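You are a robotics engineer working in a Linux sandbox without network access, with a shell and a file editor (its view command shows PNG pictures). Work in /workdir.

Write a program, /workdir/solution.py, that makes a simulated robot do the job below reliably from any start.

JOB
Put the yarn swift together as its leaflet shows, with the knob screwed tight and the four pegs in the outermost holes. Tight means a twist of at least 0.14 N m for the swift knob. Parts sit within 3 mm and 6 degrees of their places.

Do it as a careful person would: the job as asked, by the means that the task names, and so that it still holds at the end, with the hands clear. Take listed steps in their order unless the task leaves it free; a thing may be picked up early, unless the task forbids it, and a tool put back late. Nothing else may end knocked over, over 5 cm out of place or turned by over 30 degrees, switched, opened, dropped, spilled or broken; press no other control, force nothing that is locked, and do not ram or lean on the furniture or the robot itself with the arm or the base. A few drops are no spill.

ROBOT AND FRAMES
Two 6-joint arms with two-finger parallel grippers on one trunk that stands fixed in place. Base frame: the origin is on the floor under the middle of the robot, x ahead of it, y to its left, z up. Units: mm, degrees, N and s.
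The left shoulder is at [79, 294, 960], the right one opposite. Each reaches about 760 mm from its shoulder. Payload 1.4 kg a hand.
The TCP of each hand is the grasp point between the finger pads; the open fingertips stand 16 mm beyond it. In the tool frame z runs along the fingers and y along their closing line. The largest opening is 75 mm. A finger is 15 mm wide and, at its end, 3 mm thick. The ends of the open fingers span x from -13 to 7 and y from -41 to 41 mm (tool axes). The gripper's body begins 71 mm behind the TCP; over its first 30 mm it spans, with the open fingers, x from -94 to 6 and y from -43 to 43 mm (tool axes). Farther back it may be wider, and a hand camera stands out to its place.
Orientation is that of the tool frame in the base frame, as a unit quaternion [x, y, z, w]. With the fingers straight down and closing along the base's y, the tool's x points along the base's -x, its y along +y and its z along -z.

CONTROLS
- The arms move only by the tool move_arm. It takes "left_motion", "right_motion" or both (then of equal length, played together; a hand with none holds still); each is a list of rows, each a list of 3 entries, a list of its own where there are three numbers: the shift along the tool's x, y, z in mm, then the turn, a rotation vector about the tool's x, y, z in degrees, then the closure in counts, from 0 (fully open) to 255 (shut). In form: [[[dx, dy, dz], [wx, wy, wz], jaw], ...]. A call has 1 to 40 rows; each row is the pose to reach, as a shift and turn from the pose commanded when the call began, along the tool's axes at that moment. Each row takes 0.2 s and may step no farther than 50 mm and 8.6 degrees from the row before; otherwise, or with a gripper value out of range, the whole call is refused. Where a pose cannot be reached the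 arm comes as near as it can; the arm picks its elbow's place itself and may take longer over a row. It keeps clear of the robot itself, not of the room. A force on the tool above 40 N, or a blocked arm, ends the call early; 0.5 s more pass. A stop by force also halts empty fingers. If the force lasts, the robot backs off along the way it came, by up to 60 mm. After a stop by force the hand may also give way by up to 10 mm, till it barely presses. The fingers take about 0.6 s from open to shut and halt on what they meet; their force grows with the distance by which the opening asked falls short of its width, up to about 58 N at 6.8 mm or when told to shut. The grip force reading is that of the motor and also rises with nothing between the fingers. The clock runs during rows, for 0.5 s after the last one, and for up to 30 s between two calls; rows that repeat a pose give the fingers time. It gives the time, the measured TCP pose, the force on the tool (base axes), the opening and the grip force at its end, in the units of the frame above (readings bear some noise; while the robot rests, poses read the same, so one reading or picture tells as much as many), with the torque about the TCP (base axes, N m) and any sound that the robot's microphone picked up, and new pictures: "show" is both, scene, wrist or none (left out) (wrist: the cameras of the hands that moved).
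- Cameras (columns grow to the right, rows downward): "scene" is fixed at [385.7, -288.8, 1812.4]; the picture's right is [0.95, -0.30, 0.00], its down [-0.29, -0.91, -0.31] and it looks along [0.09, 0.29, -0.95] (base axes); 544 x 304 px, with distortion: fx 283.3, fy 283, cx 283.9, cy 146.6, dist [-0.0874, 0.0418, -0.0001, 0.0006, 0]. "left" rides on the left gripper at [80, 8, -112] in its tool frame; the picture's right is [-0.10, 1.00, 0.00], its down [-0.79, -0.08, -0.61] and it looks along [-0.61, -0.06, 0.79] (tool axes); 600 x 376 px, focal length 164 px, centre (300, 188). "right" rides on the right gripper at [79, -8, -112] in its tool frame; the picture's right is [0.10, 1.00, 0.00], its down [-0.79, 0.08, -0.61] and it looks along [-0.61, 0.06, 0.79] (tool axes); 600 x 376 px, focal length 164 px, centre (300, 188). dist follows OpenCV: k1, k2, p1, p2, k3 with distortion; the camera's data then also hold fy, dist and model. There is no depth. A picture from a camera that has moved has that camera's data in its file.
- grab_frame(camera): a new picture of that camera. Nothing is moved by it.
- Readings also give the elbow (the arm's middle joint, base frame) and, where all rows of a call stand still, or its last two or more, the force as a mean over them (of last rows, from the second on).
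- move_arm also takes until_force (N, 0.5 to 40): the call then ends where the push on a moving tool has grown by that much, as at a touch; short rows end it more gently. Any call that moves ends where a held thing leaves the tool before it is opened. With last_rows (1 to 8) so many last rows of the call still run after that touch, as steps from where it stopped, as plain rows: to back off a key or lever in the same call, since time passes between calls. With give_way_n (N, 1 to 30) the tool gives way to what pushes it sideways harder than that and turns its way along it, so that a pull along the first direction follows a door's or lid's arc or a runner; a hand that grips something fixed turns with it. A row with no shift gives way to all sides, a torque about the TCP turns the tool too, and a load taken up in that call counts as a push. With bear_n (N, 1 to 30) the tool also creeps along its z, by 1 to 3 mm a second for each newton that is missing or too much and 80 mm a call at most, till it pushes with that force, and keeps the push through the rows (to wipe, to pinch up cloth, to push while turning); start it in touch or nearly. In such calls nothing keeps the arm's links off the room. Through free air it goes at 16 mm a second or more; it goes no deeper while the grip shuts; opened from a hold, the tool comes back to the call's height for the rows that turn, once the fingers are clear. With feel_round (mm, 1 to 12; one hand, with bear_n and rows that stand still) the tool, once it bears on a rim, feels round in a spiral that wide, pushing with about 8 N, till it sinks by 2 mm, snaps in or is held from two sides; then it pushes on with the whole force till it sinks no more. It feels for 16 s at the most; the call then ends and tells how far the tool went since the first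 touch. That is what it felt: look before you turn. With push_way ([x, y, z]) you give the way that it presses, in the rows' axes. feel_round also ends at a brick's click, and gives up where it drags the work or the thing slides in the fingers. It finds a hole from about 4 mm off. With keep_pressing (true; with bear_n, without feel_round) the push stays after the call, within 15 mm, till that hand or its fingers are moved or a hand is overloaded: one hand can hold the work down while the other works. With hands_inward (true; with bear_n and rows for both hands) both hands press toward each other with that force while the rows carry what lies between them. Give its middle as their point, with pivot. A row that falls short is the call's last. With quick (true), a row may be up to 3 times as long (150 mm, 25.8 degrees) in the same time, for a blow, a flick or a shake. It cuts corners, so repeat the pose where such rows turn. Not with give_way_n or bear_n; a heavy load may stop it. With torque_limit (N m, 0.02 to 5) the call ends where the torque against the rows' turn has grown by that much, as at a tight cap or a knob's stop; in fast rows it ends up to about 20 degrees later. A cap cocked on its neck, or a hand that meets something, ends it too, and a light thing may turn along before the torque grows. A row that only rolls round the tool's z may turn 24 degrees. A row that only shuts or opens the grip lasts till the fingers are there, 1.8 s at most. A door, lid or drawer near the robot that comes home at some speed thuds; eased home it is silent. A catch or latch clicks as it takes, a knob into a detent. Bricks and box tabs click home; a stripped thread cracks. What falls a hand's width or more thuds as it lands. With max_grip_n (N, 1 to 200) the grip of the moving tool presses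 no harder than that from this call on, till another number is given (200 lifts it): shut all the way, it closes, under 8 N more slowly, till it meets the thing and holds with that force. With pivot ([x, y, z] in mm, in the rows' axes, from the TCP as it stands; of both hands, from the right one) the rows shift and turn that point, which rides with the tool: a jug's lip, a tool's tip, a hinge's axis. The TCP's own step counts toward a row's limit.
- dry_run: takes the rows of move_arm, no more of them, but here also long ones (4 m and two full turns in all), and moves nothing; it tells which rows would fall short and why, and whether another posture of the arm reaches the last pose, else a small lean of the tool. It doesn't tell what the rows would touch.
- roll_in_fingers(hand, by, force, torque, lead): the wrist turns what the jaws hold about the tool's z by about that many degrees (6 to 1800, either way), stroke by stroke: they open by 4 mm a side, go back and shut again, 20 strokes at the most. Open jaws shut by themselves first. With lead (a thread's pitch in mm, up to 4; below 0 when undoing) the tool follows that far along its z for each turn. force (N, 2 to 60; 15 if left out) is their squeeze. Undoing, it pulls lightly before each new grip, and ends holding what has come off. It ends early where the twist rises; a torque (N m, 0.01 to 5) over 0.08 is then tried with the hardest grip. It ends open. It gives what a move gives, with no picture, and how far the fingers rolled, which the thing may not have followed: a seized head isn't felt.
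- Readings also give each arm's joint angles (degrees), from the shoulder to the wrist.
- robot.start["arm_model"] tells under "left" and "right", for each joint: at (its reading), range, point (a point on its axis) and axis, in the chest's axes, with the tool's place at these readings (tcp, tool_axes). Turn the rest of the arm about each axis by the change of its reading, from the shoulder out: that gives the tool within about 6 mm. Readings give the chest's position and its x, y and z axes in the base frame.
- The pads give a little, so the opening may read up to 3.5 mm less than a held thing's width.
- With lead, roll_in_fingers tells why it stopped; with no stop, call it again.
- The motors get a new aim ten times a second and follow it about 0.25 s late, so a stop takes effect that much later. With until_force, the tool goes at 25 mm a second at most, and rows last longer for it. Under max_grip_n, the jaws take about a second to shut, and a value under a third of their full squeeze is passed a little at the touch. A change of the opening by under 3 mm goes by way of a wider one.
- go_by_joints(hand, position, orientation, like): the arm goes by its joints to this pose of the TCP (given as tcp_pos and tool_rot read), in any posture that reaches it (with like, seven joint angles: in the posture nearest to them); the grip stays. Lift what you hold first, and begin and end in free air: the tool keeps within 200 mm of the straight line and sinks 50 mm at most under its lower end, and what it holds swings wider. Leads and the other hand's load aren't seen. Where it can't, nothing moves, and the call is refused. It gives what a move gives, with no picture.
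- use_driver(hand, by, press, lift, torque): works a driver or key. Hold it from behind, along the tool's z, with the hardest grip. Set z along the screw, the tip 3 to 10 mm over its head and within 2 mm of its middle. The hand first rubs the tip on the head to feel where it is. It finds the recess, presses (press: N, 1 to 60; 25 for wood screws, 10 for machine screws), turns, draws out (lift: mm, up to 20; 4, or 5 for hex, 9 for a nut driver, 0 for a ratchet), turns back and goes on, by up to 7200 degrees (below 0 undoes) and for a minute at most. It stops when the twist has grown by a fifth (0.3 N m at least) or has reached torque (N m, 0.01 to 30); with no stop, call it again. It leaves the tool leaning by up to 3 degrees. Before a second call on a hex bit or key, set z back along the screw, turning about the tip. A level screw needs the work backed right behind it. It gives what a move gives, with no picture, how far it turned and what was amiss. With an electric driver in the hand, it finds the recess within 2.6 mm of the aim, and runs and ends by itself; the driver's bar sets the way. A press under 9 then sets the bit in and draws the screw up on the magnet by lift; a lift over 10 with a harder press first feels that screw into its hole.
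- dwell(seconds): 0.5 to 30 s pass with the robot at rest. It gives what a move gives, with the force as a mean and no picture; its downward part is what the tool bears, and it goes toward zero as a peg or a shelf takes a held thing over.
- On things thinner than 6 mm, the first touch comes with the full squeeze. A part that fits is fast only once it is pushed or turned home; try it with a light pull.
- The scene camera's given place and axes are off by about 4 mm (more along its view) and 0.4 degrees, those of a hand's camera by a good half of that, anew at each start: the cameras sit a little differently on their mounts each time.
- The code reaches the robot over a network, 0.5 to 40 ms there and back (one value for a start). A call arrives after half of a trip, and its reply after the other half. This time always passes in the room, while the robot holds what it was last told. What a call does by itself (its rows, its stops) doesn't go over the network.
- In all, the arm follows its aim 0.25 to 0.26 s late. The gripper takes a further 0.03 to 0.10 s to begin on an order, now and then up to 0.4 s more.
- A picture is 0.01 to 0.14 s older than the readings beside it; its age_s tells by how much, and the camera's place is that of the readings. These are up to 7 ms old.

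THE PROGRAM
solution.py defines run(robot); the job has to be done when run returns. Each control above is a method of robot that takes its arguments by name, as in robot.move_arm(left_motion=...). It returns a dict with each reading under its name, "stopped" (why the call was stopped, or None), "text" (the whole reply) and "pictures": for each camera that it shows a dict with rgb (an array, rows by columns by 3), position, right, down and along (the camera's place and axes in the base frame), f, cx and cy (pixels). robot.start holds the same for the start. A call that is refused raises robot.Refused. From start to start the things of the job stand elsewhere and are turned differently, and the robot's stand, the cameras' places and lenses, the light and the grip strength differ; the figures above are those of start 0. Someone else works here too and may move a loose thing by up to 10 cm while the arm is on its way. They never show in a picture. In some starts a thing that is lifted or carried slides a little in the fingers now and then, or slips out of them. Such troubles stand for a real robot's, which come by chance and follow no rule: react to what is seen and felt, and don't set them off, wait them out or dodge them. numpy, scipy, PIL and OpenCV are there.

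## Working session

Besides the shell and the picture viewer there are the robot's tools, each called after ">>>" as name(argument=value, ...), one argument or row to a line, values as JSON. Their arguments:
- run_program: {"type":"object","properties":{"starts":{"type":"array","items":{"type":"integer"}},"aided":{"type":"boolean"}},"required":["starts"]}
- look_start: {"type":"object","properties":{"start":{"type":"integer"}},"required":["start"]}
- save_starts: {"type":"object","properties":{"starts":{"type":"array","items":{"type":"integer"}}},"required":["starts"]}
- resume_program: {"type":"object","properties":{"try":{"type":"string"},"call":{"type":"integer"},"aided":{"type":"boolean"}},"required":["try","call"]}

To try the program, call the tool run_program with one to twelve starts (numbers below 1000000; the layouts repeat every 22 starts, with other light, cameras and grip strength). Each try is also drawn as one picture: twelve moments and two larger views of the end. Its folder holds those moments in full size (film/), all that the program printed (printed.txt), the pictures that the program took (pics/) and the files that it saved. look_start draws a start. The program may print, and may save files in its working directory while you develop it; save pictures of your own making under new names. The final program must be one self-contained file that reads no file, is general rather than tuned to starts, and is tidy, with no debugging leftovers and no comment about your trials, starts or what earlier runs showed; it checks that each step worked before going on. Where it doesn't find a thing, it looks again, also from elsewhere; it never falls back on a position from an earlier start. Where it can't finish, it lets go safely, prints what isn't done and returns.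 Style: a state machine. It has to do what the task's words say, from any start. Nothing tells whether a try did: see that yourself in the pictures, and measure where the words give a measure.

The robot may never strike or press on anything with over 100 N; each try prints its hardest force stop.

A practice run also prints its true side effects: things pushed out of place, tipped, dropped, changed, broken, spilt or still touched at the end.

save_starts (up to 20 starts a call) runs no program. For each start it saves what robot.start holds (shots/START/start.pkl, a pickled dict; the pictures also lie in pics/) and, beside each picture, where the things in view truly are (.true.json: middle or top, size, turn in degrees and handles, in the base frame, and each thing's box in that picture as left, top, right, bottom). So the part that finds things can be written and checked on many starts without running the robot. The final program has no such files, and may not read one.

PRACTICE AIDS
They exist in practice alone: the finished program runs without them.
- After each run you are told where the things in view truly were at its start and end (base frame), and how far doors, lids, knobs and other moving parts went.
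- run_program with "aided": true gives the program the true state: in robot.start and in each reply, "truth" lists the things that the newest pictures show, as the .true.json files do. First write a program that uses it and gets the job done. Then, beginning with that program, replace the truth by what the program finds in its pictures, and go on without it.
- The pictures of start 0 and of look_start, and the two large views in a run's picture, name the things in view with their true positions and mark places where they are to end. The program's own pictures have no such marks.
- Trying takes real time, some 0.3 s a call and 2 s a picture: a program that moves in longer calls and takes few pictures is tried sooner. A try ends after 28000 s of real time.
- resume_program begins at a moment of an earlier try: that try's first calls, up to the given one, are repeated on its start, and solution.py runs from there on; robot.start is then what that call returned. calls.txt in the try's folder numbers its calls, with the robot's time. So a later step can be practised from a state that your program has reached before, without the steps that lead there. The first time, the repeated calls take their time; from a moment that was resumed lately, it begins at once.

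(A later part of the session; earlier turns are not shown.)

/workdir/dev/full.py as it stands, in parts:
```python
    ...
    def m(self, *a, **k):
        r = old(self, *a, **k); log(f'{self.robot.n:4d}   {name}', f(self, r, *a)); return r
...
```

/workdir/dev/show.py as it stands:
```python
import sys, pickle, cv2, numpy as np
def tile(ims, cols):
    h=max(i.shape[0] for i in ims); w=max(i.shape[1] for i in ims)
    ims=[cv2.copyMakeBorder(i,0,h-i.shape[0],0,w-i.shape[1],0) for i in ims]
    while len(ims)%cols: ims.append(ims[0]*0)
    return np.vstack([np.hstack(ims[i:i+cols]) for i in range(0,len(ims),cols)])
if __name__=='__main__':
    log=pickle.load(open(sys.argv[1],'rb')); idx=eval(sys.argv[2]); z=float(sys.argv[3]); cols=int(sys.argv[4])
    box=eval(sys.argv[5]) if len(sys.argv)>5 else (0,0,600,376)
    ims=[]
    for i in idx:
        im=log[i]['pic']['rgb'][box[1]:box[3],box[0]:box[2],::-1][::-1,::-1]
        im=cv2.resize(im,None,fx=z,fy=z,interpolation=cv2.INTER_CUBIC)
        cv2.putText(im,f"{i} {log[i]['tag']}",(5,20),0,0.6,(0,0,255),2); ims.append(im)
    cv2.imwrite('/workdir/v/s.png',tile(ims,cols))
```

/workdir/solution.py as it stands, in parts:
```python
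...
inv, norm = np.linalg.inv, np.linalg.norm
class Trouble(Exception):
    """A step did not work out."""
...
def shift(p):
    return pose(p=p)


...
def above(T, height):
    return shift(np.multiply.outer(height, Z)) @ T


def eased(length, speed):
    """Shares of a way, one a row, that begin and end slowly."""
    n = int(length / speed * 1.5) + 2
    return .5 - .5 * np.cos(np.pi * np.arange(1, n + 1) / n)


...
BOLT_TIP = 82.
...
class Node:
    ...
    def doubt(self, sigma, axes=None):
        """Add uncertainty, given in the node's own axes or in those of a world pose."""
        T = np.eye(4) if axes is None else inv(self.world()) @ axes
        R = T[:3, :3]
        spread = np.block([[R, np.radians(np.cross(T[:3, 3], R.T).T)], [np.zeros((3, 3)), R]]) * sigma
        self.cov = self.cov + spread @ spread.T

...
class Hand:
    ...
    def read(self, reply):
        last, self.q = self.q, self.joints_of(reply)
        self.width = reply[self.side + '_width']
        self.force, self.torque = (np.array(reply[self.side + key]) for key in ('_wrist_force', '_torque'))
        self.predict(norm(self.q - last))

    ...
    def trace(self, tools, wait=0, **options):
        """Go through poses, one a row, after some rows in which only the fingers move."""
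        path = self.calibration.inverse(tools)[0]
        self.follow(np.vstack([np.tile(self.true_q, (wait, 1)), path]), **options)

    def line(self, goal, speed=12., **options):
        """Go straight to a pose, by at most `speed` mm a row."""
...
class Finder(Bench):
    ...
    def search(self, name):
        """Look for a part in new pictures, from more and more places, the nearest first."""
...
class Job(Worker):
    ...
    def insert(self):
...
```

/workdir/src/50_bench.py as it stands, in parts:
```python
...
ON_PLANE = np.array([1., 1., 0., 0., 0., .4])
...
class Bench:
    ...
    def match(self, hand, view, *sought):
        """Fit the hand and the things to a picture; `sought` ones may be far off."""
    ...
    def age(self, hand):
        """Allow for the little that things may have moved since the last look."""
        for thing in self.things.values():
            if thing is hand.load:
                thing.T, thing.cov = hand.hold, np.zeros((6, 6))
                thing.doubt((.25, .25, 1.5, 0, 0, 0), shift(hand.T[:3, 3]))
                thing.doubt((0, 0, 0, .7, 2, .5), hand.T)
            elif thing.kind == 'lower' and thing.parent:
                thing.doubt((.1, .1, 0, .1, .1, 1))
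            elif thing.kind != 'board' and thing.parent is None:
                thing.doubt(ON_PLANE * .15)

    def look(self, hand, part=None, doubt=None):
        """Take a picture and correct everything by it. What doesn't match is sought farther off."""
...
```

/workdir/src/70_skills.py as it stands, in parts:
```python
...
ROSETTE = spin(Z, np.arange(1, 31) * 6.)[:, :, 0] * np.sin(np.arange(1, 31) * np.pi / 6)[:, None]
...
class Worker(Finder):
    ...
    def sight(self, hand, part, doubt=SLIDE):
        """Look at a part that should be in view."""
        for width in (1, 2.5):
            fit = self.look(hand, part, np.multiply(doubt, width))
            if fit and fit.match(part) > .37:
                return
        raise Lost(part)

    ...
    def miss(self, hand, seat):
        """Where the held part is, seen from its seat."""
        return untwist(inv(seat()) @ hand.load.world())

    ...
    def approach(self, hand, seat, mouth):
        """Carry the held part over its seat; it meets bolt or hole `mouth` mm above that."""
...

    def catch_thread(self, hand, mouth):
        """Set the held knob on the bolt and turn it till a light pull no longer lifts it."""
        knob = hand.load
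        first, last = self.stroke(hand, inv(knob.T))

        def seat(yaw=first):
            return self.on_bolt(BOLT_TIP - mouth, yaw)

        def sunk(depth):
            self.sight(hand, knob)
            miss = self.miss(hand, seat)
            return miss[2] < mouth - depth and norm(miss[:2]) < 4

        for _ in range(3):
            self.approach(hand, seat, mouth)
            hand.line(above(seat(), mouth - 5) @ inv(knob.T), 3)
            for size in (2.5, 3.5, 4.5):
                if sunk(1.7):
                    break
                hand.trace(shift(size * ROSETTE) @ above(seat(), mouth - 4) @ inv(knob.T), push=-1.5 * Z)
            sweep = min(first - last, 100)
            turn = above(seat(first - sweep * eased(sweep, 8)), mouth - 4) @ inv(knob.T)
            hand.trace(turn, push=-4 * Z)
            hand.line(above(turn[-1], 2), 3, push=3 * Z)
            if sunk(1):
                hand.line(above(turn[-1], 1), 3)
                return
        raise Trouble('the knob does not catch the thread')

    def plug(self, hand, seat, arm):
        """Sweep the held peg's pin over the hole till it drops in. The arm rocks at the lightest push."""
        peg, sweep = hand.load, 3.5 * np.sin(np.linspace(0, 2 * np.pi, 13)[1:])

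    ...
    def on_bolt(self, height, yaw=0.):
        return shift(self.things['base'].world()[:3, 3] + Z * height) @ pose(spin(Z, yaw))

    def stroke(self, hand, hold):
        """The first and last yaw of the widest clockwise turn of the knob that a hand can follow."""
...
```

```bash
cd /workdir && cut -c1-230 runs/036_start1/log.txt | head -70; echo; cut -c1-230 runs/037_start2/log.txt
```

```text
== 162 t289.4 insert knob
span 126.99873421487987 -53.00126578512012
 165 r hover     0.88 [ 472. -138.  877.] F[-1. -0. -1.] w31.0 knob 0.82/19 [ 471.3 -134.5  867.6] y127.0 t1.1 TRUE d[-3.7 -9.5 -0.4] y-97 t1 miss[ 0.9 -0.7 82.5][ 0.6  0.4 36.6]
 167 r hover     0.88 [ 473. -137.  860.] F[ 0. -0.  0.] w31.0 knob 0.79/18 [ 471.6 -133.8  850.9] y127.1 t0.4 TRUE d[-3.4 -9.8 -0.1] y-97 t1 miss[ 0.2 -0.4 82.6][ 0.6  0.9 19.9]
 169 r st        0.89 [ 473. -137.  850.] F[ 1. -1.  5.] w31.0 knob 0.67/18 [ 471.5 -133.6  840.8] y127.1 t0.4 TRUE d[-3.5 -9.6 -0.2] y-97 t1 miss[ 0.1 -0.5 82.6][0.4 1.  9.8]
 171 r st        0.89 [ 473. -137.  850.] F[-5.  0.  1.] w31.0 knob 0.61/17 [ 471.7 -133.6  841. ] y126.9 t0.3 TRUE d[-3.3 -9.6 -0. ] y-97 t1 miss[-0.2 -0.3 82.4][ 0.4  1.2 10. ]
 173 r st        0.89 [ 473. -136.  850.] F[-4. -1.  2.] w31.0 knob 0.68/17 [ 471.8 -133.4  840.9] y126.9 t0.5 TRUE d[-3.2 -9.4 -0.1] y-97 t1 miss[ 0.5 -0.3 82.4][0.3 1.5 9.9]
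168 y0 set [1.  0.4 9.8] F[ 1. -1.  5.] ros [ 1.2  0.5 10. ] F[-5.  0.  1.] ros [1.3 0.8 9.9] F[-4. -1.  2.]
 175 r hover     0.89 [ 473. -137.  854.] F[ 2.  0. -1.] w31.0 knob 0.83/18 [ 471.9 -133.7  845.1] y126.9 t0.2 TRUE d[-3.1 -9.7  0.1] y-97 t1 miss[ 0.1 -0.2 82.4][ 0.5  1.3 14.1]
 177 r hover     0.83 [ 469. -138.  859.] F[3. 1. 0.] w31.0 knob 0.45/20 [ 470.7 -135.3  849.2] y76.8 t0.6 TRUE d[-3.3 -9.3 -0.8] y-148 t1 miss[-0.6 -0.1 32.3][ 0.8 -0.8 18.2]
 179 r st        0.85 [ 469. -136.  847.] F[-2. -0.  2.] w31.0 knob 0.58/18 [ 469.7 -135.3  833.9] y76.8 t1.2 TRUE d[ -4.3 -11.3  -4.1] y-147 t0 miss[-1.3  0.1 32.3][ 0.2 -1.5  2.9]
 181 r st        0.85 [ 469. -137.  847.] F[-2. -0.  1.] w31.0 knob 0.47/17 [ 469.1 -135.9  834.3] y76.9 t0.5 TRUE d[ -3.9 -10.9  -3.7] y-147 t0 miss[-0.5 -0.  32.5][ 0.2 -2.2  3.3]
178 y-50 set [-0.9 -1.2  2.9] F[-2. -0.  2.] ros [-1.5 -1.7  3.3] F[-2. -0.  1.]
 183 r hover     0.86 [ 468. -139.  857.] F[ 1.  0. -1.] w31.0 knob 0.51/20 [ 469.6 -134.7  846.9] y76.8 t1.4 TRUE d[-2.4 -9.7 -1.1] y-147 t0 miss[ 1.3  0.4 32.2][ 0.5  4.5 15.9]
 185 r hover     0.89 [ 461. -140.  860.] F[-1. -1. -2.] w31.0 knob 0.91/18 [ 464.8 -138.7  849.4] y27.1 t0.5 TRUE d[ -1.2 -10.7  -1.6] y163 t2 miss[  0.4  -0.2 -17.5][ 0.6 -2.3 18.4]
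 187 r hover     0.88 [ 461. -138.  856.] F[-2. -2. -0.] w31.0 knob 0.87/19 [ 465.  -137.4  845.3] y26.7 t0.4 TRUE d[ -1.  -10.4  -1.7] y162 t3 miss[ -0.4  -0.2 -18. ][-0.1 -1.5 14.3]
 189 r hover     0.90 [ 462. -136.  854.] F[-2. -2.  1.] w31.0 knob 0.93/20 [ 466.7 -135.2  844. ] y26.9 t0.1 TRUE d[ -0.3 -10.2  -2. ] y163 t2 miss[  0.1  -0.  -17.8][-0.4  1.2 13. ]
 191 r st        0.88 [ 462. -136.  850.] F[ 0. -1.  4.] w31.0 knob 0.77/19 [ 466.6 -135.5  839.6] y27.1 t0.2 TRUE d[ -0.4 -10.5  -1.4] y163 t2 miss[  0.2  -0.  -17.6][-0.3  1.1  8.6]
 193 r st        0.87 [ 464. -137.  847.] F[-1. -1.  0.] w31.0 knob 0.69/19 [ 468.3 -136.1  836.8] y26.9 t1.0 TRUE d[ -0.7 -10.1  -1.2] y163 t0 miss[  0.9  -0.4 -17.7][1.4 1.8 5.8]
190 y-100 set [0.6 1.  8.6] F[ 0. -1.  4.] ros [2.2 0.2 5.8] F[-1. -1.  0.]
 195 r hover     0.72 [ 462. -137.  851.] F[-0. -1. -2.] w31.0 knob 0.82/18 [ 466.3 -136.   841.1] y27.3 t0.5 TRUE d[ 2.3 -8.  -0.9] y163 t2 miss[ -0.5  -0.1 -17.3][ 0.2  1.2 10.1]
 197 r hover     0.79 [ 472. -140.  861.] F[-3.  0. -0.] w31.0 knob 0.87/18 [ 469.9 -135.8  850.6] y126.9 t0.2 TRUE d[-1.1 -6.8 -1.4] y-97 t1 miss[ 0.1  0.2 82.2][ 2.5  4.2 19.6]
 199 r hover     0.80 [ 468. -142.  854.] F[ 4.  1. -1.] w31.0 knob 0.80/16 [ 466.6 -137.6  844.2] y127.1 t0.2 TRUE d[-0.4 -6.6 -0.8] y-97 t1 miss[ 0.   0.2 82.5][ 1.4  0.7 13.2]
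 201 r hover     0.81 [ 468. -141.  856.] F[ 3.  1. -0.] w31.0 knob 0.83/17 [ 466.6 -137.6  846.2] y127.2 t0.3 TRUE d[-1.4 -6.6 -0.8] y-97 t1 miss[-0.1 -0.3 82.5][ 1.8  0.9 15.2]
 203 r hover     0.80 [ 467. -141.  856.] F[ 2.  0. -1.] w31.0 knob 0.79/19 [ 465.3 -137.4  845.4] y126.9 t0.2 TRUE d[-0.7 -6.4 -1.6] y-97 t1 miss[-0.  -0.2 82.2][ 0.8  0.1 14.4]
 205 r st        0.79 [ 468. -140.  850.] F[0. 1. 4.] w31.0 knob 0.59/17 [ 466.5 -136.2  839.7] y126.9 t0.6 TRUE d[-1.5 -6.2 -1.3] y-97 t1 miss[ 0.1 -0.7 82.2][0.9 1.8 8.7]
 207 r st        0.79 [ 468. -140.  850.] F[-1. -2.  3.] w31.0 knob 0.53/17 [ 466.1 -135.9  839.7] y126.9 t0.7 TRUE d[-1.9 -5.9 -1.3] y-98 t1 miss[ 0.3 -0.7 82.1][0.6 1.9 8.7]
 209 r st        0.81 [ 468. -140.  850.] F[-4. -1.  1.] w31.0 knob 0.62/17 [ 465.9 -135.5  839.9] y126.9 t0.5 TRUE d[-1.1 -6.5 -1.1] y-97 t1 miss[ 0.5 -0.3 82.2][0.1 2.3 8.9]
204 y0 set [2.  0.6 8.7] F[0. 1. 4.] ros [1.8 0.9 8.7] F[-1. -2.  3.] ros [1.7 1.6 8.9] F[-4. -1.  1.]
 211 r hover     0.84 [ 467. -139.  854.] F[-1.  0. -2.] w31.0 knob 0.88/17 [ 465.6 -135.4  844.2] y127.0 t0.5 TRUE d[-1.4 -6.4 -0.8] y-97 t0 miss[ 0.5 -0.  82.3][-0.1  2.3 13.2]
 213 r hover     0.79 [ 462. -140.  860.] F[ 2.  1. -2.] w31.0 knob 0.51/20 [ 463.4 -136.2  849.5] y77.1 t0.7 TRUE d[ 0.4 -7.2 -1.5] y-147 t1 miss[-0.7  0.  32.3][-0.8  0.1 18.5]
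 215 r st        0.78 [ 462. -139.  848.] F[3. 2. 1.] w31.0 knob 0.30/19 [ 463.6 -135.4  836.8] y76.9 t0.2 TRUE d[-0.4 -7.4 -1.2] y-148 t0 miss[-0.2  0.1 32.1][-1.2  1.1  5.8]
 216 r st        0.81 [ 462. -139.  847.] F[3. 2. 1.] w31.0 knob 0.64/15 [ 464.  -134.5  831.4] y76.9 t1.0 TRUE d[ 0.  -6.5 -6.6] y-148 t0 miss[ 1.1  0.  32. ][-1.5  2.4  0.4]
 218 r st        0.79 [ 460. -140.  850.] F[-1. -1.  0.] w31.0 knob 0.54/17 [ 462.3 -136.1  833.6] y77.0 t0.5 TRUE d[ 0.3 -6.1 -7.4] y-148 t2 miss[-0.5  0.3 32.1][-1.4 -0.1  2.6]
214 y-50 set [0.6 2.7 0.4] F[3. 2. 1.] ros [-1.1  0.9  2.6] F[-1. -1.  0.]
 220 r hover     0.79 [ 458. -142.  859.] F[ 1.  1. -2.] w31.0 knob 0.46/20 [ 460.9 -135.8  846.3] y76.9 t1.1 TRUE d[ 0.9 -4.8 -3.7] y-148 t2 miss[-0.6  0.9 31.9][-2.9 -0.8 15.3]
 222 r hover     0.86 [ 456. -139.  861.] F[-1. -1. -1.] w31.0 knob 0.89/19 [ 460.2 -138.1  850.4] y26.7 t1.5 TRUE d[ 2.2 -8.1 -2.6] y162 t2 miss[  1.2  -0.8 -18.4][-1.2 -2.  19.4]
 224 r hover     0.87 [ 457. -137.  856.] F[-3. -1. -0.] w31.0 knob 0.83/18 [ 461.6 -135.9  845. ] y27.0 t0.2 TRUE d[ 1.6 -7.9 -2. ] y163 t3 miss[  0.1  -0.2 -18.1][-1.9  0.6 14. ]
 226 r hover     0.86 [ 458. -138.  856.] F[-4. -1. -1.] w31.0 knob 0.84/18 [ 462.  -136.6  844.9] y27.1 t0.3 TRUE d[ 2.  -8.6 -2.1] y163 t3 miss[  0.2  -0.2 -18.1][-1.1  0.4 13.9]
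 228 r st        0.86 [ 459. -137.  850.] F[-1.  0.  3.] w31.0 knob 0.90/20 [ 463.8 -136.3  838.5] y27.3 t0.5 TRUE d[ 1.8 -8.3 -2.5] y163 t3 miss[  0.5   0.  -17.8][-0.   2.1  7.5]
 230 r st        0.85 [ 461. -138.  847.] F[-4. -2.  1.] w31.0 knob 0.73/19 [ 465.5 -137.1  836. ] y26.8 t1.0 TRUE d[ 2.5 -8.1 -2. ] y163 t1 miss[  0.9  -0.4 -18.4][1.8 3.3 5. ]
227 y-100 set [1.5 1.5 7.5] F[-1.  0.  3.] ros [3.6 1.1 5. ] F[-4. -2.  1.]
 232 r hover     0.86 [ 460. -138.  855.] F[ 1. -0. -2.] w31.0 knob 0.85/18 [ 464.7 -137.3  843.7] y26.7 t0.9 TRUE d[ 2.7 -7.3 -2.3] y163 t1 miss[  0.8  -0.5 -18.6][ 1.5  2.6 12.7]
 234 r hover     0.86 [ 465. -142.  861.] F[-4. -1. -1.] w31.0 knob 0.88/17 [ 462.8 -138.   849.9] y126.8 t0.5 TRUE d[-2.2 -6.  -2.1] y-97 t1 miss[ 0.2  0.5 81.6][ 0.6  0.9 18.9]
 236 r st        0.83 [ 464. -143.  850.] F[3. 0. 5.] w31.0 knob 0.54/19 [ 462.5 -138.7  839.3] y127.1 t0.2 TRUE d[-2.5 -5.7 -1.7] y-97 t2 miss[ 0.1  0.2 81.9][1.  0.1 8.3]
 238 r st        0.86 [ 464. -142.  850.] F[-6. -2.  1.] w31.0 knob 0.71/18 [ 462.8 -139.3  840. ] y126.7 t1.3 TRUE d[-2.2 -7.3 -1. ] y-97 t2 miss[ 1.4  0.3 81.6][1.7 0.3 9. ]
 240 r st        0.87 [ 463. -141.  850.] F[-6. -1.  2.] w31.0 knob 0.74/20 [ 462.1 -138.2  840.1] y126.7 t0.5 TRUE d[-1.9 -7.2 -0.9] y-97 t4 miss[ 0.2 -0.4 81.7][0.6 0.7 9.1]
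235 y0 set [ 0.8 -0.7  8.3] F[3. 0. 5.] ros [ 1.4 -1.   9. ] F[-6. -2.  1.] ros [1.  0.1 9.1] F[-6. -1.  2.]
 242 r hover     0.87 [ 462. -142.  855.] F[-0.  0. -2.] w31.0 knob 0.81/17 [ 460.9 -139.   844.4] y126.8 t0.2 TRUE d[-2.1 -7.  -0.6] y-97 t4 miss[-0.2  0.1 81.7][ 0.5 -0.8 13.4]
 244 r hover     0.88 [ 459. -141.  860.] F[ 3.  2. -0.] w31.0 knob 0.55/20 [ 460.1 -138.4  849.7] y77.2 t0.7 TRUE d[-0.9 -7.4 -0.3] y-147 t4 miss[-0.7 -0.1 32.1][-0.3 -0.8 18.7]
 246 r st        0.85 [ 460. -139.  848.] F[ 0. -0.  1.] w31.0 knob 0.45/19 [ 461.3 -136.6  837.4] y76.9 t0.4 TRUE d[-1.7 -7.6 -1.6] y-147 t1 miss[ 0.4  0.  31.7][-0.8  1.5  6.4]
 248 r st        0.84 [ 460. -139.  847.] F[-3. -1. -1.] w31.0 knob 0.54/19 [ 461.1 -136.3  836.8] y77.0 t0.3 TRUE d[-1.9 -6.3 -1.2] y-147 t1 miss[ 0.2  0.2 31.8][-1.   1.8  5.8]
245 y-50 set [0.5 1.6 6.4] F[ 0. -0.  1.] ros [0.6 1.9 5.8] F[-3. -1. -1.]
 250 r hover     0.77 [ 460. -140.  856.] F[ 2.  1. -1.] w31.0 knob 0.56/20 [ 461.4 -137.1  845.5] y77.0 t0.5 TRUE d[ 1.4 -6.1 -0.5] y-147 t1 miss[-0.3  0.4 31.8][-0.1  2.1 14.5]
 252 r hover     0.83 [ 457. -138.  859.] F[ 3.  0. -1.] w31.0 knob 0.94/20 [ 460.1 -137.3  848.6] y27.2 t0.1 TRUE d[ 3.1 -7.3 -1.4] y163 t1 miss[ -0.    0.1 -18.1][-0.7  1.8 17.6]
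 254 r hover     0.84 [ 457. -139.  858.] F[3. 1. 1.] w31.0 knob 0.92/20 [ 460.2 -137.9  847.4] y26.9 t0.1 TRUE d[ 3.2 -6.9 -1.6] y163 t1 miss[ -0.   -0.1 -18.3][-0.   1.6 16.4]
 256 r hover     0.85 [ 456. -139.  856.] F[ 4.  2. -0.] w31.0 knob 0.88/18 [ 458.9 -138.6  845.4] y26.9 t0.2 TRUE d[ 2.9 -7.6 -1.6] y163 t1 miss[ -0.1  -0.2 -18.3][-0.5  0.5 14.4]
 258 r st        0.84 [ 456. -139.  850.] F[-0.  0.  3.] w31.0 knob 0.85/19 [ 459.  -138.6  839.2] y26.9 t0.4 TRUE d[ 3.  -7.6 -1.8] y163 t1 miss[  0.3  -0.2 -18.3][-0.3  0.7  8.2]
 260 r st        0.84 [ 457. -140.  847.] F[-3. -1.  0.] w31.0 knob 0.73/19 [ 460.  -139.4  836.8] y26.7 t0.3 TRUE d[ 3.  -7.4 -1.2] y163 t0 miss[  0.3  -0.1 -18.5][1.  1.3 5.8]
257 y-100 set [0.3 0.7 8.2] F[-0.  0.  3.] ros [1.6 0.2 5.8] F[-3. -1.  0.]
 262 r hover     0.80 [ 457. -140.  855.] F[ 0. -0. -1.] w31.0 knob 0.86/20 [ 460.  -139.1  844.8] y27.0 t0.1 TRUE d[ 4.  -6.1 -1.2] y163 t1 miss[ -0.1   0.  -18.3][ 1.1  2.3 13.8]
 264 r hover     0.80 [ 464. -143.  860.] F[-3. -1. -0.] w31.0 knob 0.87/18 [ 462.2 -140.   849.4] y126.9 t0.9 TRUE d[ 1.2 -5.  -1.6] y-97 t1 miss[ 0.5  0.8 81.7][ 3.2  3.5 18.4]
 266 r hover     0.80 [ 460. -144.  856.] F[ 4.  1. -0.] w31.0 knob 0.86/18 [ 459.1 -141.7  845.8] y127.1 t0.1 TRUE d[ 1.1 -4.7 -1.2] y-97 t1 miss[ 0.1 -0.  81.9][ 2.6  0.2 14.8]
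 268 r hover     0.80 [ 458. -143.  856.] F[4. 1. 0.] w31.0 knob 0.84/18 [ 456.7 -140.   845.3] y126.8 t0.3 TRUE d[ 0.7 -5.  -1.7] y-97 t1 miss[-0.3 -0.1 81.7][-0.2 -0.3 14.3]
 270 r st        0.81 [ 460. -142.  850.] F[-1. -0.  3.] w31.0 knob 0.63/18 [ 458.7 -139.5  839.8] y126.9 t0.6 TRUE d[ 0.7 -5.5 -1.2] y-97 t1 miss[-0.2 -0.6 81.7][0.8 1.7 8.8]
 272 r st        0.81 [ 460. -142.  850.] F[-2. -1.  2.] w31.0 knob 0.80/19 [ 458.7 -139.9  840. ] y127.2 t1.5 TRUE d[ 0.7 -5.9 -1. ] y-97 t1 miss[ 1.6  0.2 82.1][1.1 1.7 9. ]
 274 r st        0.81 [ 459. -142.  850.] F[-4. -2.  1.] w31.0 knob 0.66/19 [ 458.5 -139.8  840. ] y126.9 t0.5 TRUE d[ 0.5 -5.8 -1. ] y-97 t3 miss[ 0.2 -0.6 81.7][1.2 1.5 9. ]
269 y0 set [1.8 0.7 8.8] F[-1. -0.  3.] ros [1.9 0.4 9. ] F[-2. -1.  2.] ros [2.  0.2 9. ] F[-4. -2.  1.]
 276 r hover     0.81 [ 458. -143.  854.] F[-2. -1. -3.] w31.0 knob 0.89/18 [ 457.1 -140.4  843.6] y127.0 t0.0 TRUE d[ 1.1 -5.4 -1.4] y-97 t3 miss[ 0.   0.  81.9][ 0.7 -0.  12.6]
 278 r hover     0.79 [ 456. -141.  860.] F[3. 1. 0.] w31.0 knob 0.65/20 [ 457.  -139.2  850.1] y76.6 t0.7 TRUE d[ 2.  -6.2 -0.9] y-147 t3 miss[-0.4 -0.6 31.4][-0.1  0.9 19.1]

== 101 t193.7 fetch lower
 101   planned lower r c11.3 off  67 z25 pitch 38 roll-15 seat14
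== 101 t193.7 bring_in_reach lower
 101   pull False
== 101 t193.7 fetch lower
 101   planned lower r c11.3 off  67 z25 pitch 38 roll-15 seat14
 103 r pick      0.81 [647. -67. 815.] F[-7. -0. -0.] w45.2 lower 0.91/95 [647.5  -1.8 758. ] y-90.0 t0.0 TRUE d[10.5 -4.8  0. ] y-90 t0
 105 r pick      0.75 [645. -68. 792.] F[ 3.  2. -1.] w45.2 lower 0.83/96 [647.5  -1.7 758. ] y-90.0 t0.0 TRUE d[10.5 -4.7  0. ] y-90 t0
 107 r pick      0.72 [645. -68. 777.] F[ 0. -0.  1.] w45.2 lower 0.80/93 [647.5  -1.7 758. ] y-90.0 t0.0 TRUE d[10.5 -4.7  0. ] y-90 t0
 109 r pick      0.73 [645. -69. 775.] F[-8. -1.  1.] w45.2 lower 0.83/90 [647.5  -1.7 758. ] y-90.0 t0.0 TRUE d[10.5 -4.7  0. ] y-90 t0
 111 r pick      0.70 [645. -69. 776.] F[-4. -0.  2.] w30.6 lower 0.77/80 [648.1  -1.  758. ] y-89.8 t0.0 TRUE d[10.1 -4.   0. ] y-90 t2
== 111 t213.3 insert lower
 114 r hover     0.89 [510. -98. 879.] F[ 3.  1. -2.] w30.2 lower 0.77/81 [530.3 -33.9 860.4] y-104.4 t7.6 TRUE d[10.3 -3.9  0.4] y-105 t3 miss[ 3.  -7.   0.6][ 0.4 -3.5 60.5]
 116 r hover     0.88 [512. -95. 869.] F[-4. -0. -2.] w30.2 lower 0.76/78 [530.7 -30.2 850. ] y-104.9 t0.7 TRUE d[10.7 -4.2  0. ] y-105 t5 miss[-0.6 -0.3  0.1][-3.  -1.3 50. ]
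 118 r hover     0.88 [514. -97. 865.] F[ 0.  1. -0.] w30.2 lower 0.76/80 [532.8 -31.7 846.7] y-105.2 t0.6 TRUE d[10.8 -3.7  0.7] y-106 t4 miss[-0.5 -0.3 -0.1][-0.5 -0.8 46.7]
 121 r bed       0.83 [515. -96. 820.] F[0. 1. 1.] w30.2 lower 0.76/78 [533.3 -31.  801.7] y-104.9 t0.3 TRUE d[10.3 -4.   0.7] y-105 t4 miss[-0.3  0.   0.2][-0.6 -0.   1.7]
== 123 t235.6 verify lower
 124 r verify    0.82 [517. -94. 847.] F[-0.  1. -2.] w41.2 lower 0.81/95 [533.1 -30.8 800.2] y-105.0 t0.8 TRUE d[11.1 -3.8  0.2] y-105 t0
== 124 t235.6 fetch upper
 124   planned NONE
== 124 t235.6 bring_in_reach upper
 124   planned NONE
 124   planned NONE
 126 r pull      0.82 [ 738. -165.  808.] F[ 1. -0.  2.] w0.0 upper 0.82/112 [708.4 -62.  758. ] y-89.9 t0.0 TRUE d[10.4 -5.   0. ] y-90 t180
 128 r pull      0.84 [ 737. -167.  784.] F[-5.  0.  2.] w0.0 upper 0.84/95 [708.4 -62.  758. ] y-89.9 t0.0 TRUE d[10.4 -5.   0. ] y-90 t180
 130 r pull      0.76 [ 739. -167.  765.] F[-5. -1.  1.] w0.0 upper 0.76/72 [708.4 -61.9 758. ] y-89.9 t0.0 TRUE d[10.4 -4.9  0. ] y-90 t180
 132 r pull      0.74 [ 740. -167.  766.] F[ 2.  1. -1.] w0.0 upper 0.74/75 [708.3 -62.  758. ] y-89.9 t0.0 TRUE d[10.3 -5.   0. ] y-90 t180
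 135 r pull      0.90 [ 719. -169.  766.] F[6. 0. 1.] w0.0 upper 0.95/69 [698.5 -62.4 758. ] y-93.1 t0.0 TRUE d[ 9.5 -4.4  0. ] y-93 t180
 137 r pull      0.90 [ 702. -169.  768.] F[ 6. -0.  1.] w0.0 upper 0.94/77 [690.3 -62.6 758. ] y-96.5 t0.0 TRUE d[10.3 -4.6  0. ] y-97 t180
 139 r pull      0.84 [ 683. -169.  770.] F[ 6. -0.  2.] w0.0 upper 0.89/91 [681.4 -61.9 758. ] y-100.4 t0.0 TRUE d[11.4 -4.9  0. ] y-100 t180
 141 r pull      0.85 [ 665. -168.  772.] F[ 4. -1.  2.] w0.0 upper 0.92/96 [672.2 -61.2 758. ] y-103.7 t0.0 TRUE d[11.2 -4.2  0. ] y-104 t180
 143 r pull      0.78 [ 644. -166.  773.] F[ 3. -2.  2.] w0.0 upper 0.89/94 [660.7 -60.2 758. ] y-107.8 t0.0 TRUE d[11.7 -5.2  0. ] y-108 t180
 145 r pull      0.85 [ 644. -165.  786.] F[ 4. -0. -3.] w0.0 upper 0.95/127 [660.8 -60.4 758. ] y-107.8 t0.0 TRUE d[11.8 -5.4  0. ] y-108 t180
 145   pull True
== 145 t266.7 fetch upper
 145   planned upper r c 5.2 off  85 z20 pitch 40 roll -3 seat 1
 147 r pick      0.75 [ 635. -141.  816.] F[3. 2. 1.] w45.4 upper 0.77/96 [660.4 -60.4 758. ] y-107.8 t0.0 TRUE d[11.4 -4.4  0. ] y-108 t180
 149 r pick      0.73 [ 636. -140.  793.] F[-0. -0.  0.] w45.4 upper 0.75/92 [660.1 -60.3 758. ] y-107.7 t0.0 TRUE d[11.1 -4.3  0. ] y-108 t180
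 151 r pick      0.76 [ 636. -140.  771.] F[-2.  0.  0.] w45.4 upper 0.73/86 [660.2 -60.2 758. ] y-107.7 t0.0 TRUE d[11.2 -4.2  0. ] y-108 t180
 153 r pick      0.79 [ 634. -140.  769.] F[-3. -0.  1.] w45.4 upper 0.73/89 [660.2 -60.1 758. ] y-107.8 t0.0 TRUE d[11.2 -4.1  0. ] y-108 t180
 155 r pick      0.79 [ 634. -140.  769.] F[0. 0. 1.] w29.6 upper 0.78/77 [659.7 -59.9 758.7] y-107.7 t0.2 TRUE d[10.7 -4.9  0.7] y-108 t179
== 155 t285.8 insert upper
 158 r hover     0.90 [449. -12. 876.] F[ 0. -0. -1.] w29.6 upper 0.73/70 [531.1 -29.5 865.5] y168.4 t1.8 TRUE d[11.1 -4.5  0.5] y168 t178 miss[-0.3 -1.6  3.5][-0.8 -2.5 65.4]
 160 r hover     0.90 [449. -11. 859.] F[-1. -2. -0.] w29.6 upper 0.72/69 [530.4 -31.7 848.4] y165.4 t0.6 TRUE d[10.4 -4.7  0.4] y165 t179 miss[-0.7  0.   0.5][ 1.3 -2.5 48.2]
 162 r hover     0.90 [452. -10. 857.] F[-2. -2. -1.] w29.6 upper 0.73/69 [532.9 -31.1 846.3] y165.1 t0.1 TRUE d[10.9 -4.1  0.3] y165 t180 miss[-0.3  0.2  0.2][ 0.  -0.  46.2]
 165 r hover     0.89 [452.  -8. 829.] F[1. 0. 1.] w29.6 upper 0.77/77 [533.3 -30.4 819.4] y164.8 t0.5 TRUE d[11.3 -4.4  0.4] y165 t179 miss[ 0.   0.3 -0.1][-0.9  0.1 19.3]
 167 r bed       0.85 [452. -10. 810.] F[-0. -0. -0.] w29.6 upper 0.76/74 [533.3 -31.2 800.6] y165.2 t0.6 TRUE d[11.3 -4.2  0.6] y165 t179 miss[ 0.  -0.2  0.2][-0.2  0.1  0.5]
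== 169 t311.9 verify upper
 170 r verify    0.89 [455.  -9. 845.] F[ 1.  0. -2.] w41.7 upper 0.80/84 [533.9 -31.8 802.3] y164.8 t1.5 TRUE d[10.9 -4.8  2.3] y165 t180
END ['washer', 'knob', 'tightening', 'peg1', 'peg2', 'peg3', 'peg4', 'inspection'] {'foot': 2} real 198 cpu 21
```

```bash
cd /workdir && grep -n "base\|== " runs/033_start1/log.txt | cut -c1-200 | head -40; cat dev/ov.py
```

```text
1:== 0 t<function Rec.__getattr__.<locals>.call at 0x7f1947e91d00> begin survey
11:  13   find base True [ 386. -391.  749.] y75 t0
17:== 13 t27.9 fetch foot
23:== 21 t55.5 insert foot
28:== 34 t82.9 verify foot
30:== 35 t82.9 fetch spacer
37:== 45 t97.4 insert spacer
41:== 55 t118.1 verify spacer
43:== 56 t118.1 fetch lower
50:== 66 t135.7 insert lower
58:== 84 t167.8 verify lower
60:== 85 t167.8 fetch upper
67:== 95 t185.8 insert upper
76:== 116 t222.9 verify upper
79:== 117 t222.9 recover upper
80:== 119 t226.5 fetch upper
86:== 127 t235.6 insert upper
88:== 131 t241.2 verify upper
90:== 132 t241.2 fetch washer
96:== 140 t255.9 insert washer
101:== 151 t275.7 verify washer
103:== 152 t275.7 fetch knob
110:== 162 t289.4 insert knob
129:== 203 t422.1 recover knob
130:== 203 t422.1 insert knob
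136:== 219 t477.1 verify knob
138:== 220 t477.1 screw_down tightening
213:== 322 t711.3 fetch peg1
219:== 331 t728.9 insert peg1
224:== 343 t747.9 verify peg1
226:== 344 t747.9 fetch peg2
232:== 352 t760.6 insert peg2
240:== 370 t786.3 verify peg2
242:== 371 t786.3 fetch peg3
249:== 383 t810.9 insert peg3
254:== 395 t833.2 verify peg3
256:== 396 t833.2 fetch peg4
263:== 406 t848.7 insert peg4
269:== 420 t871.7 verify peg4
271:== 421 t871.7 inspect inspection
import sys,cv2,glob
sys.path.insert(0,'/workdir/dev')
from show import tile
d=sys.argv[1]; ns=eval(sys.argv[2]); cols=int(sys.argv[3]) if len(sys.argv)>3 else 2
box=eval(sys.argv[4]) if len(sys.argv)>4 else (200,180,1000,752); z=float(sys.argv[5]) if len(sys.argv)>5 else 1
d=sorted(glob.glob(f'/workdir/runs/{d}*/ov'))[0] if not d.startswith('/') else d
ims=[]
for n in ns:
    im=cv2.imread(f'{d}/{n:04d}.jpg')
    if im is None: print('no',n); continue
    im=cv2.resize(im[box[1]:box[3],box[0]:box[2]],None,fx=z,fy=z,interpolation=cv2.INTER_AREA if z<1 else cv2.INTER_CUBIC); cv2.putText(im,str(n),(5,22),0,.7,(0,0,255),2); ims.append(im)
cv2.imwrite('/workdir/v/s.png',tile(ims,cols))
```

```bash
cd /workdir && cat > dev/t34.py <<'EOF'
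import pickle, sys, numpy as np
out=[]
with open(sys.argv[1]+'/replies.pkl','rb') as f:
    try:
        while True: out.append(pickle.load(f))
    except EOFError: pass
for n,name,kw,r in out:
    T={t['name']:t for t in r.get('truth') or []}
    if name=='grab_frame' and 'swift knob' in T and 'swift base' in T:
        k,b=np.array(T['swift knob']['centre']),np.array(T['swift base']['centre'])
        if k[2]<843: print(n,k,k-b,T['swift knob']['yaw'],T['swift knob']['tilt'],T['swift base']['tilt'], r['right_tcp_pos'], r['right_wrist_force'])
EOF
python dev/t34.py runs/036_start1; python dev/ov.py 036_start1 "[169,177,179,191,215,216]" 3 "(400,250,800,600)" 1.3
```

```text
Traceback (most recent call last):
  File "/workdir/dev/t34.py", line 11, in <module>
    if k[2]<843: print(n,k,k-b,T['swift knob']['yaw'],T['swift knob']['tilt'],T['swift base']['tilt'], r['right_tcp_pos'], r['right_wrist_force'])
                                                                                                       ~^^^^^^^^^^^^^^^^^
KeyError: 'right_tcp_pos'
```

View /workdir/v/s.png

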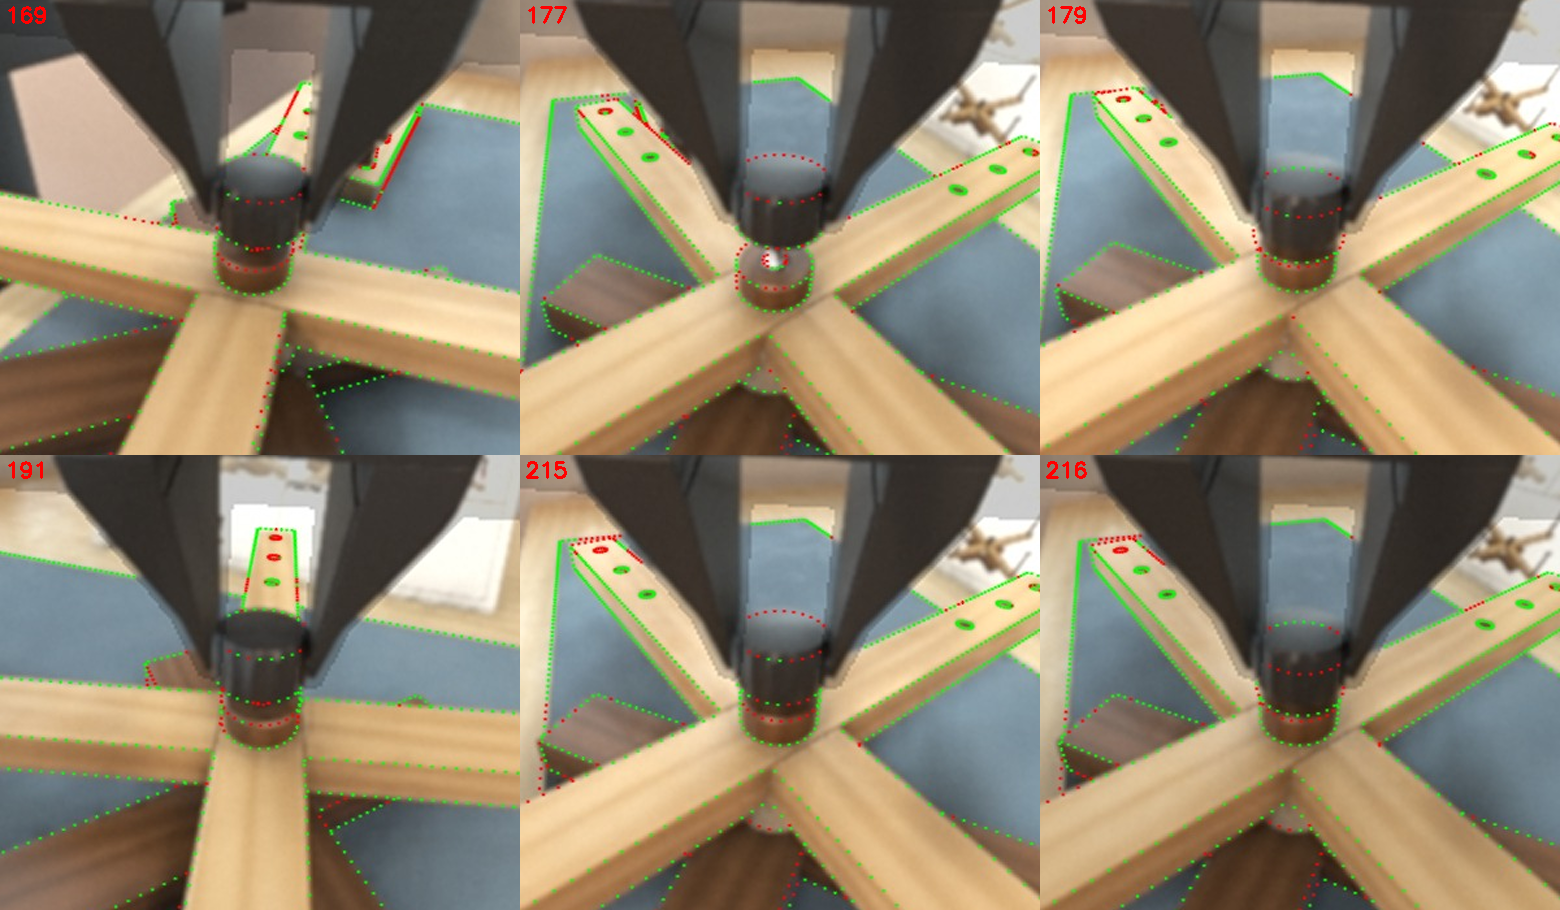

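```bash
cd /workdir && sed -i "s/, r\['right_tcp_pos'\], r\['right_wrist_force'\])/)/" dev/t34.py && python dev/t34.py runs/036_start1; python - <<'EOF'
import json
for t in json.load(open('/workdir/shots/1/pics/000_scene.true.json'))['things']:
    if 'knob' in t['name'] or 'base' in t['name']: print(t)
EOF
```

```text
169 [ 475. -124.  841.] [ 2.  0. 51.] -97.0 1 0
171 [ 475. -124.  841.] [ 2.  0. 51.] -97.0 1 0
173 [ 475. -124.  841.] [ 2.  0. 51.] -97.0 1 0
179 [ 474. -124.  838.] [ 1.  0. 48.] -147.0 0 0
181 [ 473. -125.  838.] [ 0.  0. 48.] -147.0 0 0
191 [ 467. -125.  841.] [-2.  1. 51.] 163.0 2 0
193 [ 469. -126.  838.] [ 0.  0. 48.] 163.0 0 0
195 [ 464. -128.  842.] [ 1.  0. 52.] 163.0 2 0
205 [ 468. -130.  841.] [ 5. -2. 51.] -97.0 1 0
207 [ 468. -130.  841.] [ 5. -2. 51.] -98.0 1 0
209 [ 467. -129.  841.] [ 4. -1. 51.] -97.0 1 0
215 [ 464. -128.  838.] [ 1.  0. 48.] -148.0 0 0
216 [ 464. -128.  838.] [ 1.  0. 48.] -148.0 0 0
218 [ 462. -130.  841.] [-1. -1. 51.] -148.0 2 0
228 [ 462. -128.  841.] [-1.  1. 51.] 163.0 3 0
230 [ 463. -129.  838.] [ 0.  0. 48.] 163.0 1 1
236 [ 465. -133.  841.] [ 3. -3. 51.] -97.0 2 0
238 [ 465. -132.  841.] [ 3. -2. 51.] -97.0 2 0
240 [ 464. -131.  841.] [ 2. -1. 51.] -97.0 4 0
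246 [ 463. -129.  839.] [ 1.  1. 48.] -147.0 1 1
248 [ 463. -130.  838.] [ 1.  0. 48.] -147.0 1 1
258 [ 456. -131.  841.] [-2.  1. 51.] 163.0 1 0
260 [ 457. -132.  838.] [ 0.  0. 48.] 163.0 0 0
270 [ 458. -134.  841.] [ 4. -1. 51.] -97.0 1 0
272 [ 458. -134.  841.] [ 4. -1. 51.] -97.0 1 0
274 [ 458. -134.  841.] [ 4. -1. 51.] -97.0 3 0
280 [ 455. -132.  838.] [ 1.  1. 48.] -146.0 1 1
282 [ 455. -132.  838.] [ 0.  1. 48.] -146.0 1 1
294 [ 451. -135.  838.] [ 0.  0. 48.] 163.0 0 0
296 [ 451. -135.  838.] [ 0.  0. 48.] 163.0 0 0
{'name': 'swift knob', 'centre': [536.0, -468.0, 759.0], 'size': [32.0, 32.0, 20.0], 'yaw': 136.0, 'tilt': 0, 'foot_top_z': [749.0, 769.0], 'box': [417, 191, 429, 201]}
{'name': 'swift base', 'centre': [472.0, -127.0, 790.0], 'size': [220.0, 36.0, 82.0], 'yaw': -45.0, 'tilt': 0, 'foot_top_z': [749.0, 831.0], 'box': [273, 151, 346, 189]}
```

```bash
cd /workdir && cat > dev/sub.py <<'EOF'
def sub(path, old, new):
    s = open(path).read(); assert s.count(old) == 1, (path, old, s.count(old)); open(path, 'w').write(s.replace(old, new))
def sub_def(path, name, new):
    "replace a method (4-space indent) by name"
    import re
    s = open(path).read(); m = re.search(r'^    def ' + name + r'\(.*?(?=^    def |^    @|^    # |^\S|\Z)', s, re.S | re.M); assert m, name
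    open(path, 'w').write(s[:m.start()] + new.strip('\n') + '\n' + ('\n' if m.end() < len(s) else '') + ('\n' if m.end() < len(s) and s[m.end()] != ' ' else '') + s[m.end():])
EOF
python - <<'EOF'
import sys; sys.path.insert(0, 'dev')
from sub import *
sub_def('src/70_skills.py', 'catch_thread', '''
    def catch_thread(self, hand, mouth):
        """Set the held knob on the bolt and turn it till a light pull no longer lifts it."""
        knob, rim = hand.load, mouth
        first, last = self.stroke(hand, inv(knob.T))
        sweep = min(first - last, 70)

        def seat(turned=0.):
            return self.on_bolt(BOLT_TIP - mouth, start - turned)

        def height():
            self.look(hand)
            return self.miss(hand, seat)[2]

        for start in last + sweep + (first - last - sweep) * np.array([.4, 0, .8]):
            self.approach(hand, seat, mouth)
            hand.line(above(seat(), rim - 5) @ inv(knob.T), 3)
            level = height()
            for size in (2.5, 3.5, 4.5):
                if level > rim - 1.7:
                    hand.trace(shift(size * ROSETTE) @ above(seat(), rim - 4) @ inv(knob.T), push=-1.5 * Z)
                    level = height()
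            turn = above(seat(sweep * eased(sweep, 8)), level) @ inv(knob.T)
            hand.trace(turn, push=-5 * Z)
            level = height()
            hand.line(above(hand.T, 3), 3, push=3 * Z)
            if height() < level + 2.5 and norm(self.miss(hand, seat)[:2]) < 4:
                hand.line(above(seat(sweep), level) @ inv(knob.T), 3)
                return
            rim = np.clip(level, mouth - 3, mouth + 3)
        raise Trouble('the knob does not catch the thread')
''')
sub('src/70_skills.py', "if fit and fit.match(part) > .37:", "if fit and fit.match(part) > (.25 if part is hand.load else .37):")
sub('src/50_bench.py', "                thing.doubt(ON_PLANE * .15)", "                thing.doubt(ON_PLANE * (.7 if thing.kind == 'base' and hand.load else .15))")
EOF
sed -n '/def catch_thread/,/def plug/p' src/70_skills.py | head -50
cat > dev/x20.py <<'EOF'
EOF
dev/mk dev/head.py dev/full.py; python -c "import ast;ast.parse(open('solution.py').read())"
```

```text
    def catch_thread(self, hand, mouth):
        """Set the held knob on the bolt and turn it till a light pull no longer lifts it."""
        knob, rim = hand.load, mouth
        first, last = self.stroke(hand, inv(knob.T))
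        sweep = min(first - last, 70)

        def seat(turned=0.):
            return self.on_bolt(BOLT_TIP - mouth, start - turned)

        def height():
            self.look(hand)
            return self.miss(hand, seat)[2]

        for start in last + sweep + (first - last - sweep) * np.array([.4, 0, .8]):
            self.approach(hand, seat, mouth)
            hand.line(above(seat(), rim - 5) @ inv(knob.T), 3)
            level = height()
            for size in (2.5, 3.5, 4.5):
                if level > rim - 1.7:
                    hand.trace(shift(size * ROSETTE) @ above(seat(), rim - 4) @ inv(knob.T), push=-1.5 * Z)
                    level = height()
            turn = above(seat(sweep * eased(sweep, 8)), level) @ inv(knob.T)
            hand.trace(turn, push=-5 * Z)
            level = height()
            hand.line(above(hand.T, 3), 3, push=3 * Z)
            if height() < level + 2.5 and norm(self.miss(hand, seat)[:2]) < 4:
                hand.line(above(seat(sweep), level) @ inv(knob.T), 3)
                return
            rim = np.clip(level, mouth - 3, mouth + 3)
        raise Trouble('the knob does not catch the thread')

    def plug(self, hand, seat, arm):
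```

>>> run_program(
  starts=[3,9],
  aided=true,
)

```text
start 3: the program ran to its end; ended at 546 s after 275 calls; force stops 0; side effects: swift base tipped; picture: runs/038_start3/film.png
truly, at the start (base frame, mm): cross foot middle [458.0, -543.0, 757.0], turned -151.0 degrees; nylon spacer middle [355.0, -417.0, 755.0], turned -82.0 degrees; wooden washer middle [421.0, -265.0, 755.0], turned 82.0 degrees; swift arm middle [587.0, -97.0, 758.0], turned -90.0 degrees; swift arm middle [648.0, -157.0, 758.0], turned -90.0 degrees; skein peg middle [472.0, 203.0, 816.0], turned -90.0 degrees; skein peg middle [472.0, 153.0, 816.0], turned -90.0 degrees; skein peg middle [472.0, 103.0, 816.0], turned -90.0 degrees; skein peg middle [472.0, 53.0, 816.0], turned -90.0 degrees; swift knob middle [565.0, -433.0, 759.0], turned -147.0 degrees
truly, at the end (base frame, mm): cross foot middle [484.0, -116.0, 785.0], turned -135.0 degrees; nylon spacer middle [355.0, -416.0, 755.0], turned -80.0 degrees; wooden washer middle [423.0, -264.0, 755.0], turned 82.0 degrees; swift arm middle [589.0, -96.0, 758.0], turned -90.0 degrees; swift arm middle [650.0, -156.0, 758.0], turned -90.0 degrees; skein peg middle [474.0, 204.0, 816.0], turned -90.0 degrees; skein peg middle [474.0, 154.0, 816.0], turned -90.0 degrees; skein peg middle [474.0, 104.0, 816.0], turned -90.0 degrees; skein peg middle [474.0, 54.0, 816.0], turned -90.0 degrees; swift knob middle [566.0, -432.0, 759.0], turned -147.0 degrees
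!! 55 foot/verify: the foot does not sit right []
!! 93 foot/verify: the foot does not sit right []
!! 130 foot/verify: the foot does not sit right []
!! 165 foot/verify: the foot does not sit right []
!! 200 foot/verify: the foot does not sit right []
!! 237 foot/verify: the foot does not sit right []
!! 272 foot/verify: the foot does not sit right []
Not done: foot, spacer, lower, upper, washer, knob, tightening, peg1, peg2, peg3, peg4, inspection; the foot does not sit right.
END ['foot', 'spacer', 'lower', 'upper', 'washer', 'knob', 'tightening', 'peg1', 'peg2', 'peg3', 'peg4', 'inspection'] {'foot': 7} real 1250 cpu 99

start 9: the program ran to its end; ended at 923 s after 509 calls; force stops 0; side effects: none; picture: runs/038_start9/film.png
truly, at the start (base frame, mm): cross foot middle [362.0, -384.0, 757.0], turned -83.0 degrees; nylon spacer middle [459.0, -328.0, 760.0], turned 30.0 degrees; wooden washer middle [350.0, -200.0, 746.0], turned 112.0 degrees; swift arm middle [587.0, -47.0, 758.0], turned -90.0 degrees; swift arm middle [648.0, -107.0, 758.0], turned -90.0 degrees; skein peg middle [472.0, 253.0, 816.0], turned -90.0 degrees; skein peg middle [472.0, 203.0, 816.0], turned -90.0 degrees; skein peg middle [472.0, 153.0, 816.0], turned -90.0 degrees; skein peg middle [472.0, 103.0, 816.0], turned -90.0 degrees; swift knob middle [535.0, -218.0, 759.0], turned -65.0 degrees; swift base middle [472.0, -77.0, 790.0], turned -45.0 degrees; blue parts board middle [522.0, -77.0, 754.0], turned -90.0 degrees
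truly, at the end (base frame, mm): cross foot middle [468.0, -78.0, 759.0], turned 43.0 degrees; nylon spacer middle [468.0, -78.0, 780.0], turned 1.0 degrees; wooden washer middle [468.0, -78.0, 815.0], turned 142.0 degrees; swift arm middle [468.0, -78.0, 800.0], turned -134.0 degrees; swift arm middle [468.0, -78.0, 800.0], turned 138.0 degrees; skein peg middle [616.0, -213.0, 856.0], turned -162.0 degrees; skein peg middle [331.0, -223.0, 856.0], turned 152.0 degrees; skein peg middle [320.0, 57.0, 856.0], turned 138.0 degrees; skein peg middle [606.0, 67.0, 856.0], turned -148.0 degrees; swift knob middle [468.0, -78.0, 832.0], turned -30.0 degrees
!! 89 lower/verify: the lower does not sit right []
!! 158 upper/verify: the upper does not sit right []
!! 182 upper/verify: the upper does not sit right []
!! 460 inspection/inspect: the lower is not where it was ['m', 'turn_arms', 'sight']
!! 468 inspection/inspect: the lower is not where it was ['m', 'turn_arms', 'sight']
!! 476 inspection/inspect: the lower is not where it was ['m', 'turn_arms', 'sight']
!! 484 inspection/inspect: the lower is not where it was ['m', 'turn_arms', 'sight']
!! 492 inspection/inspect: the lower is not where it was ['m', 'turn_arms', 'sight']
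!! 500 inspection/inspect: the lower is not where it was ['m', 'turn_arms', 'sight']
!! 508 inspection/inspect: the lower is not where it was ['m', 'turn_arms', 'sight']
Not done: inspection; the lower is not where it was.
END ['inspection'] {'lower': 1, 'upper': 2, 'inspection': 7} real 1522 cpu 107
```

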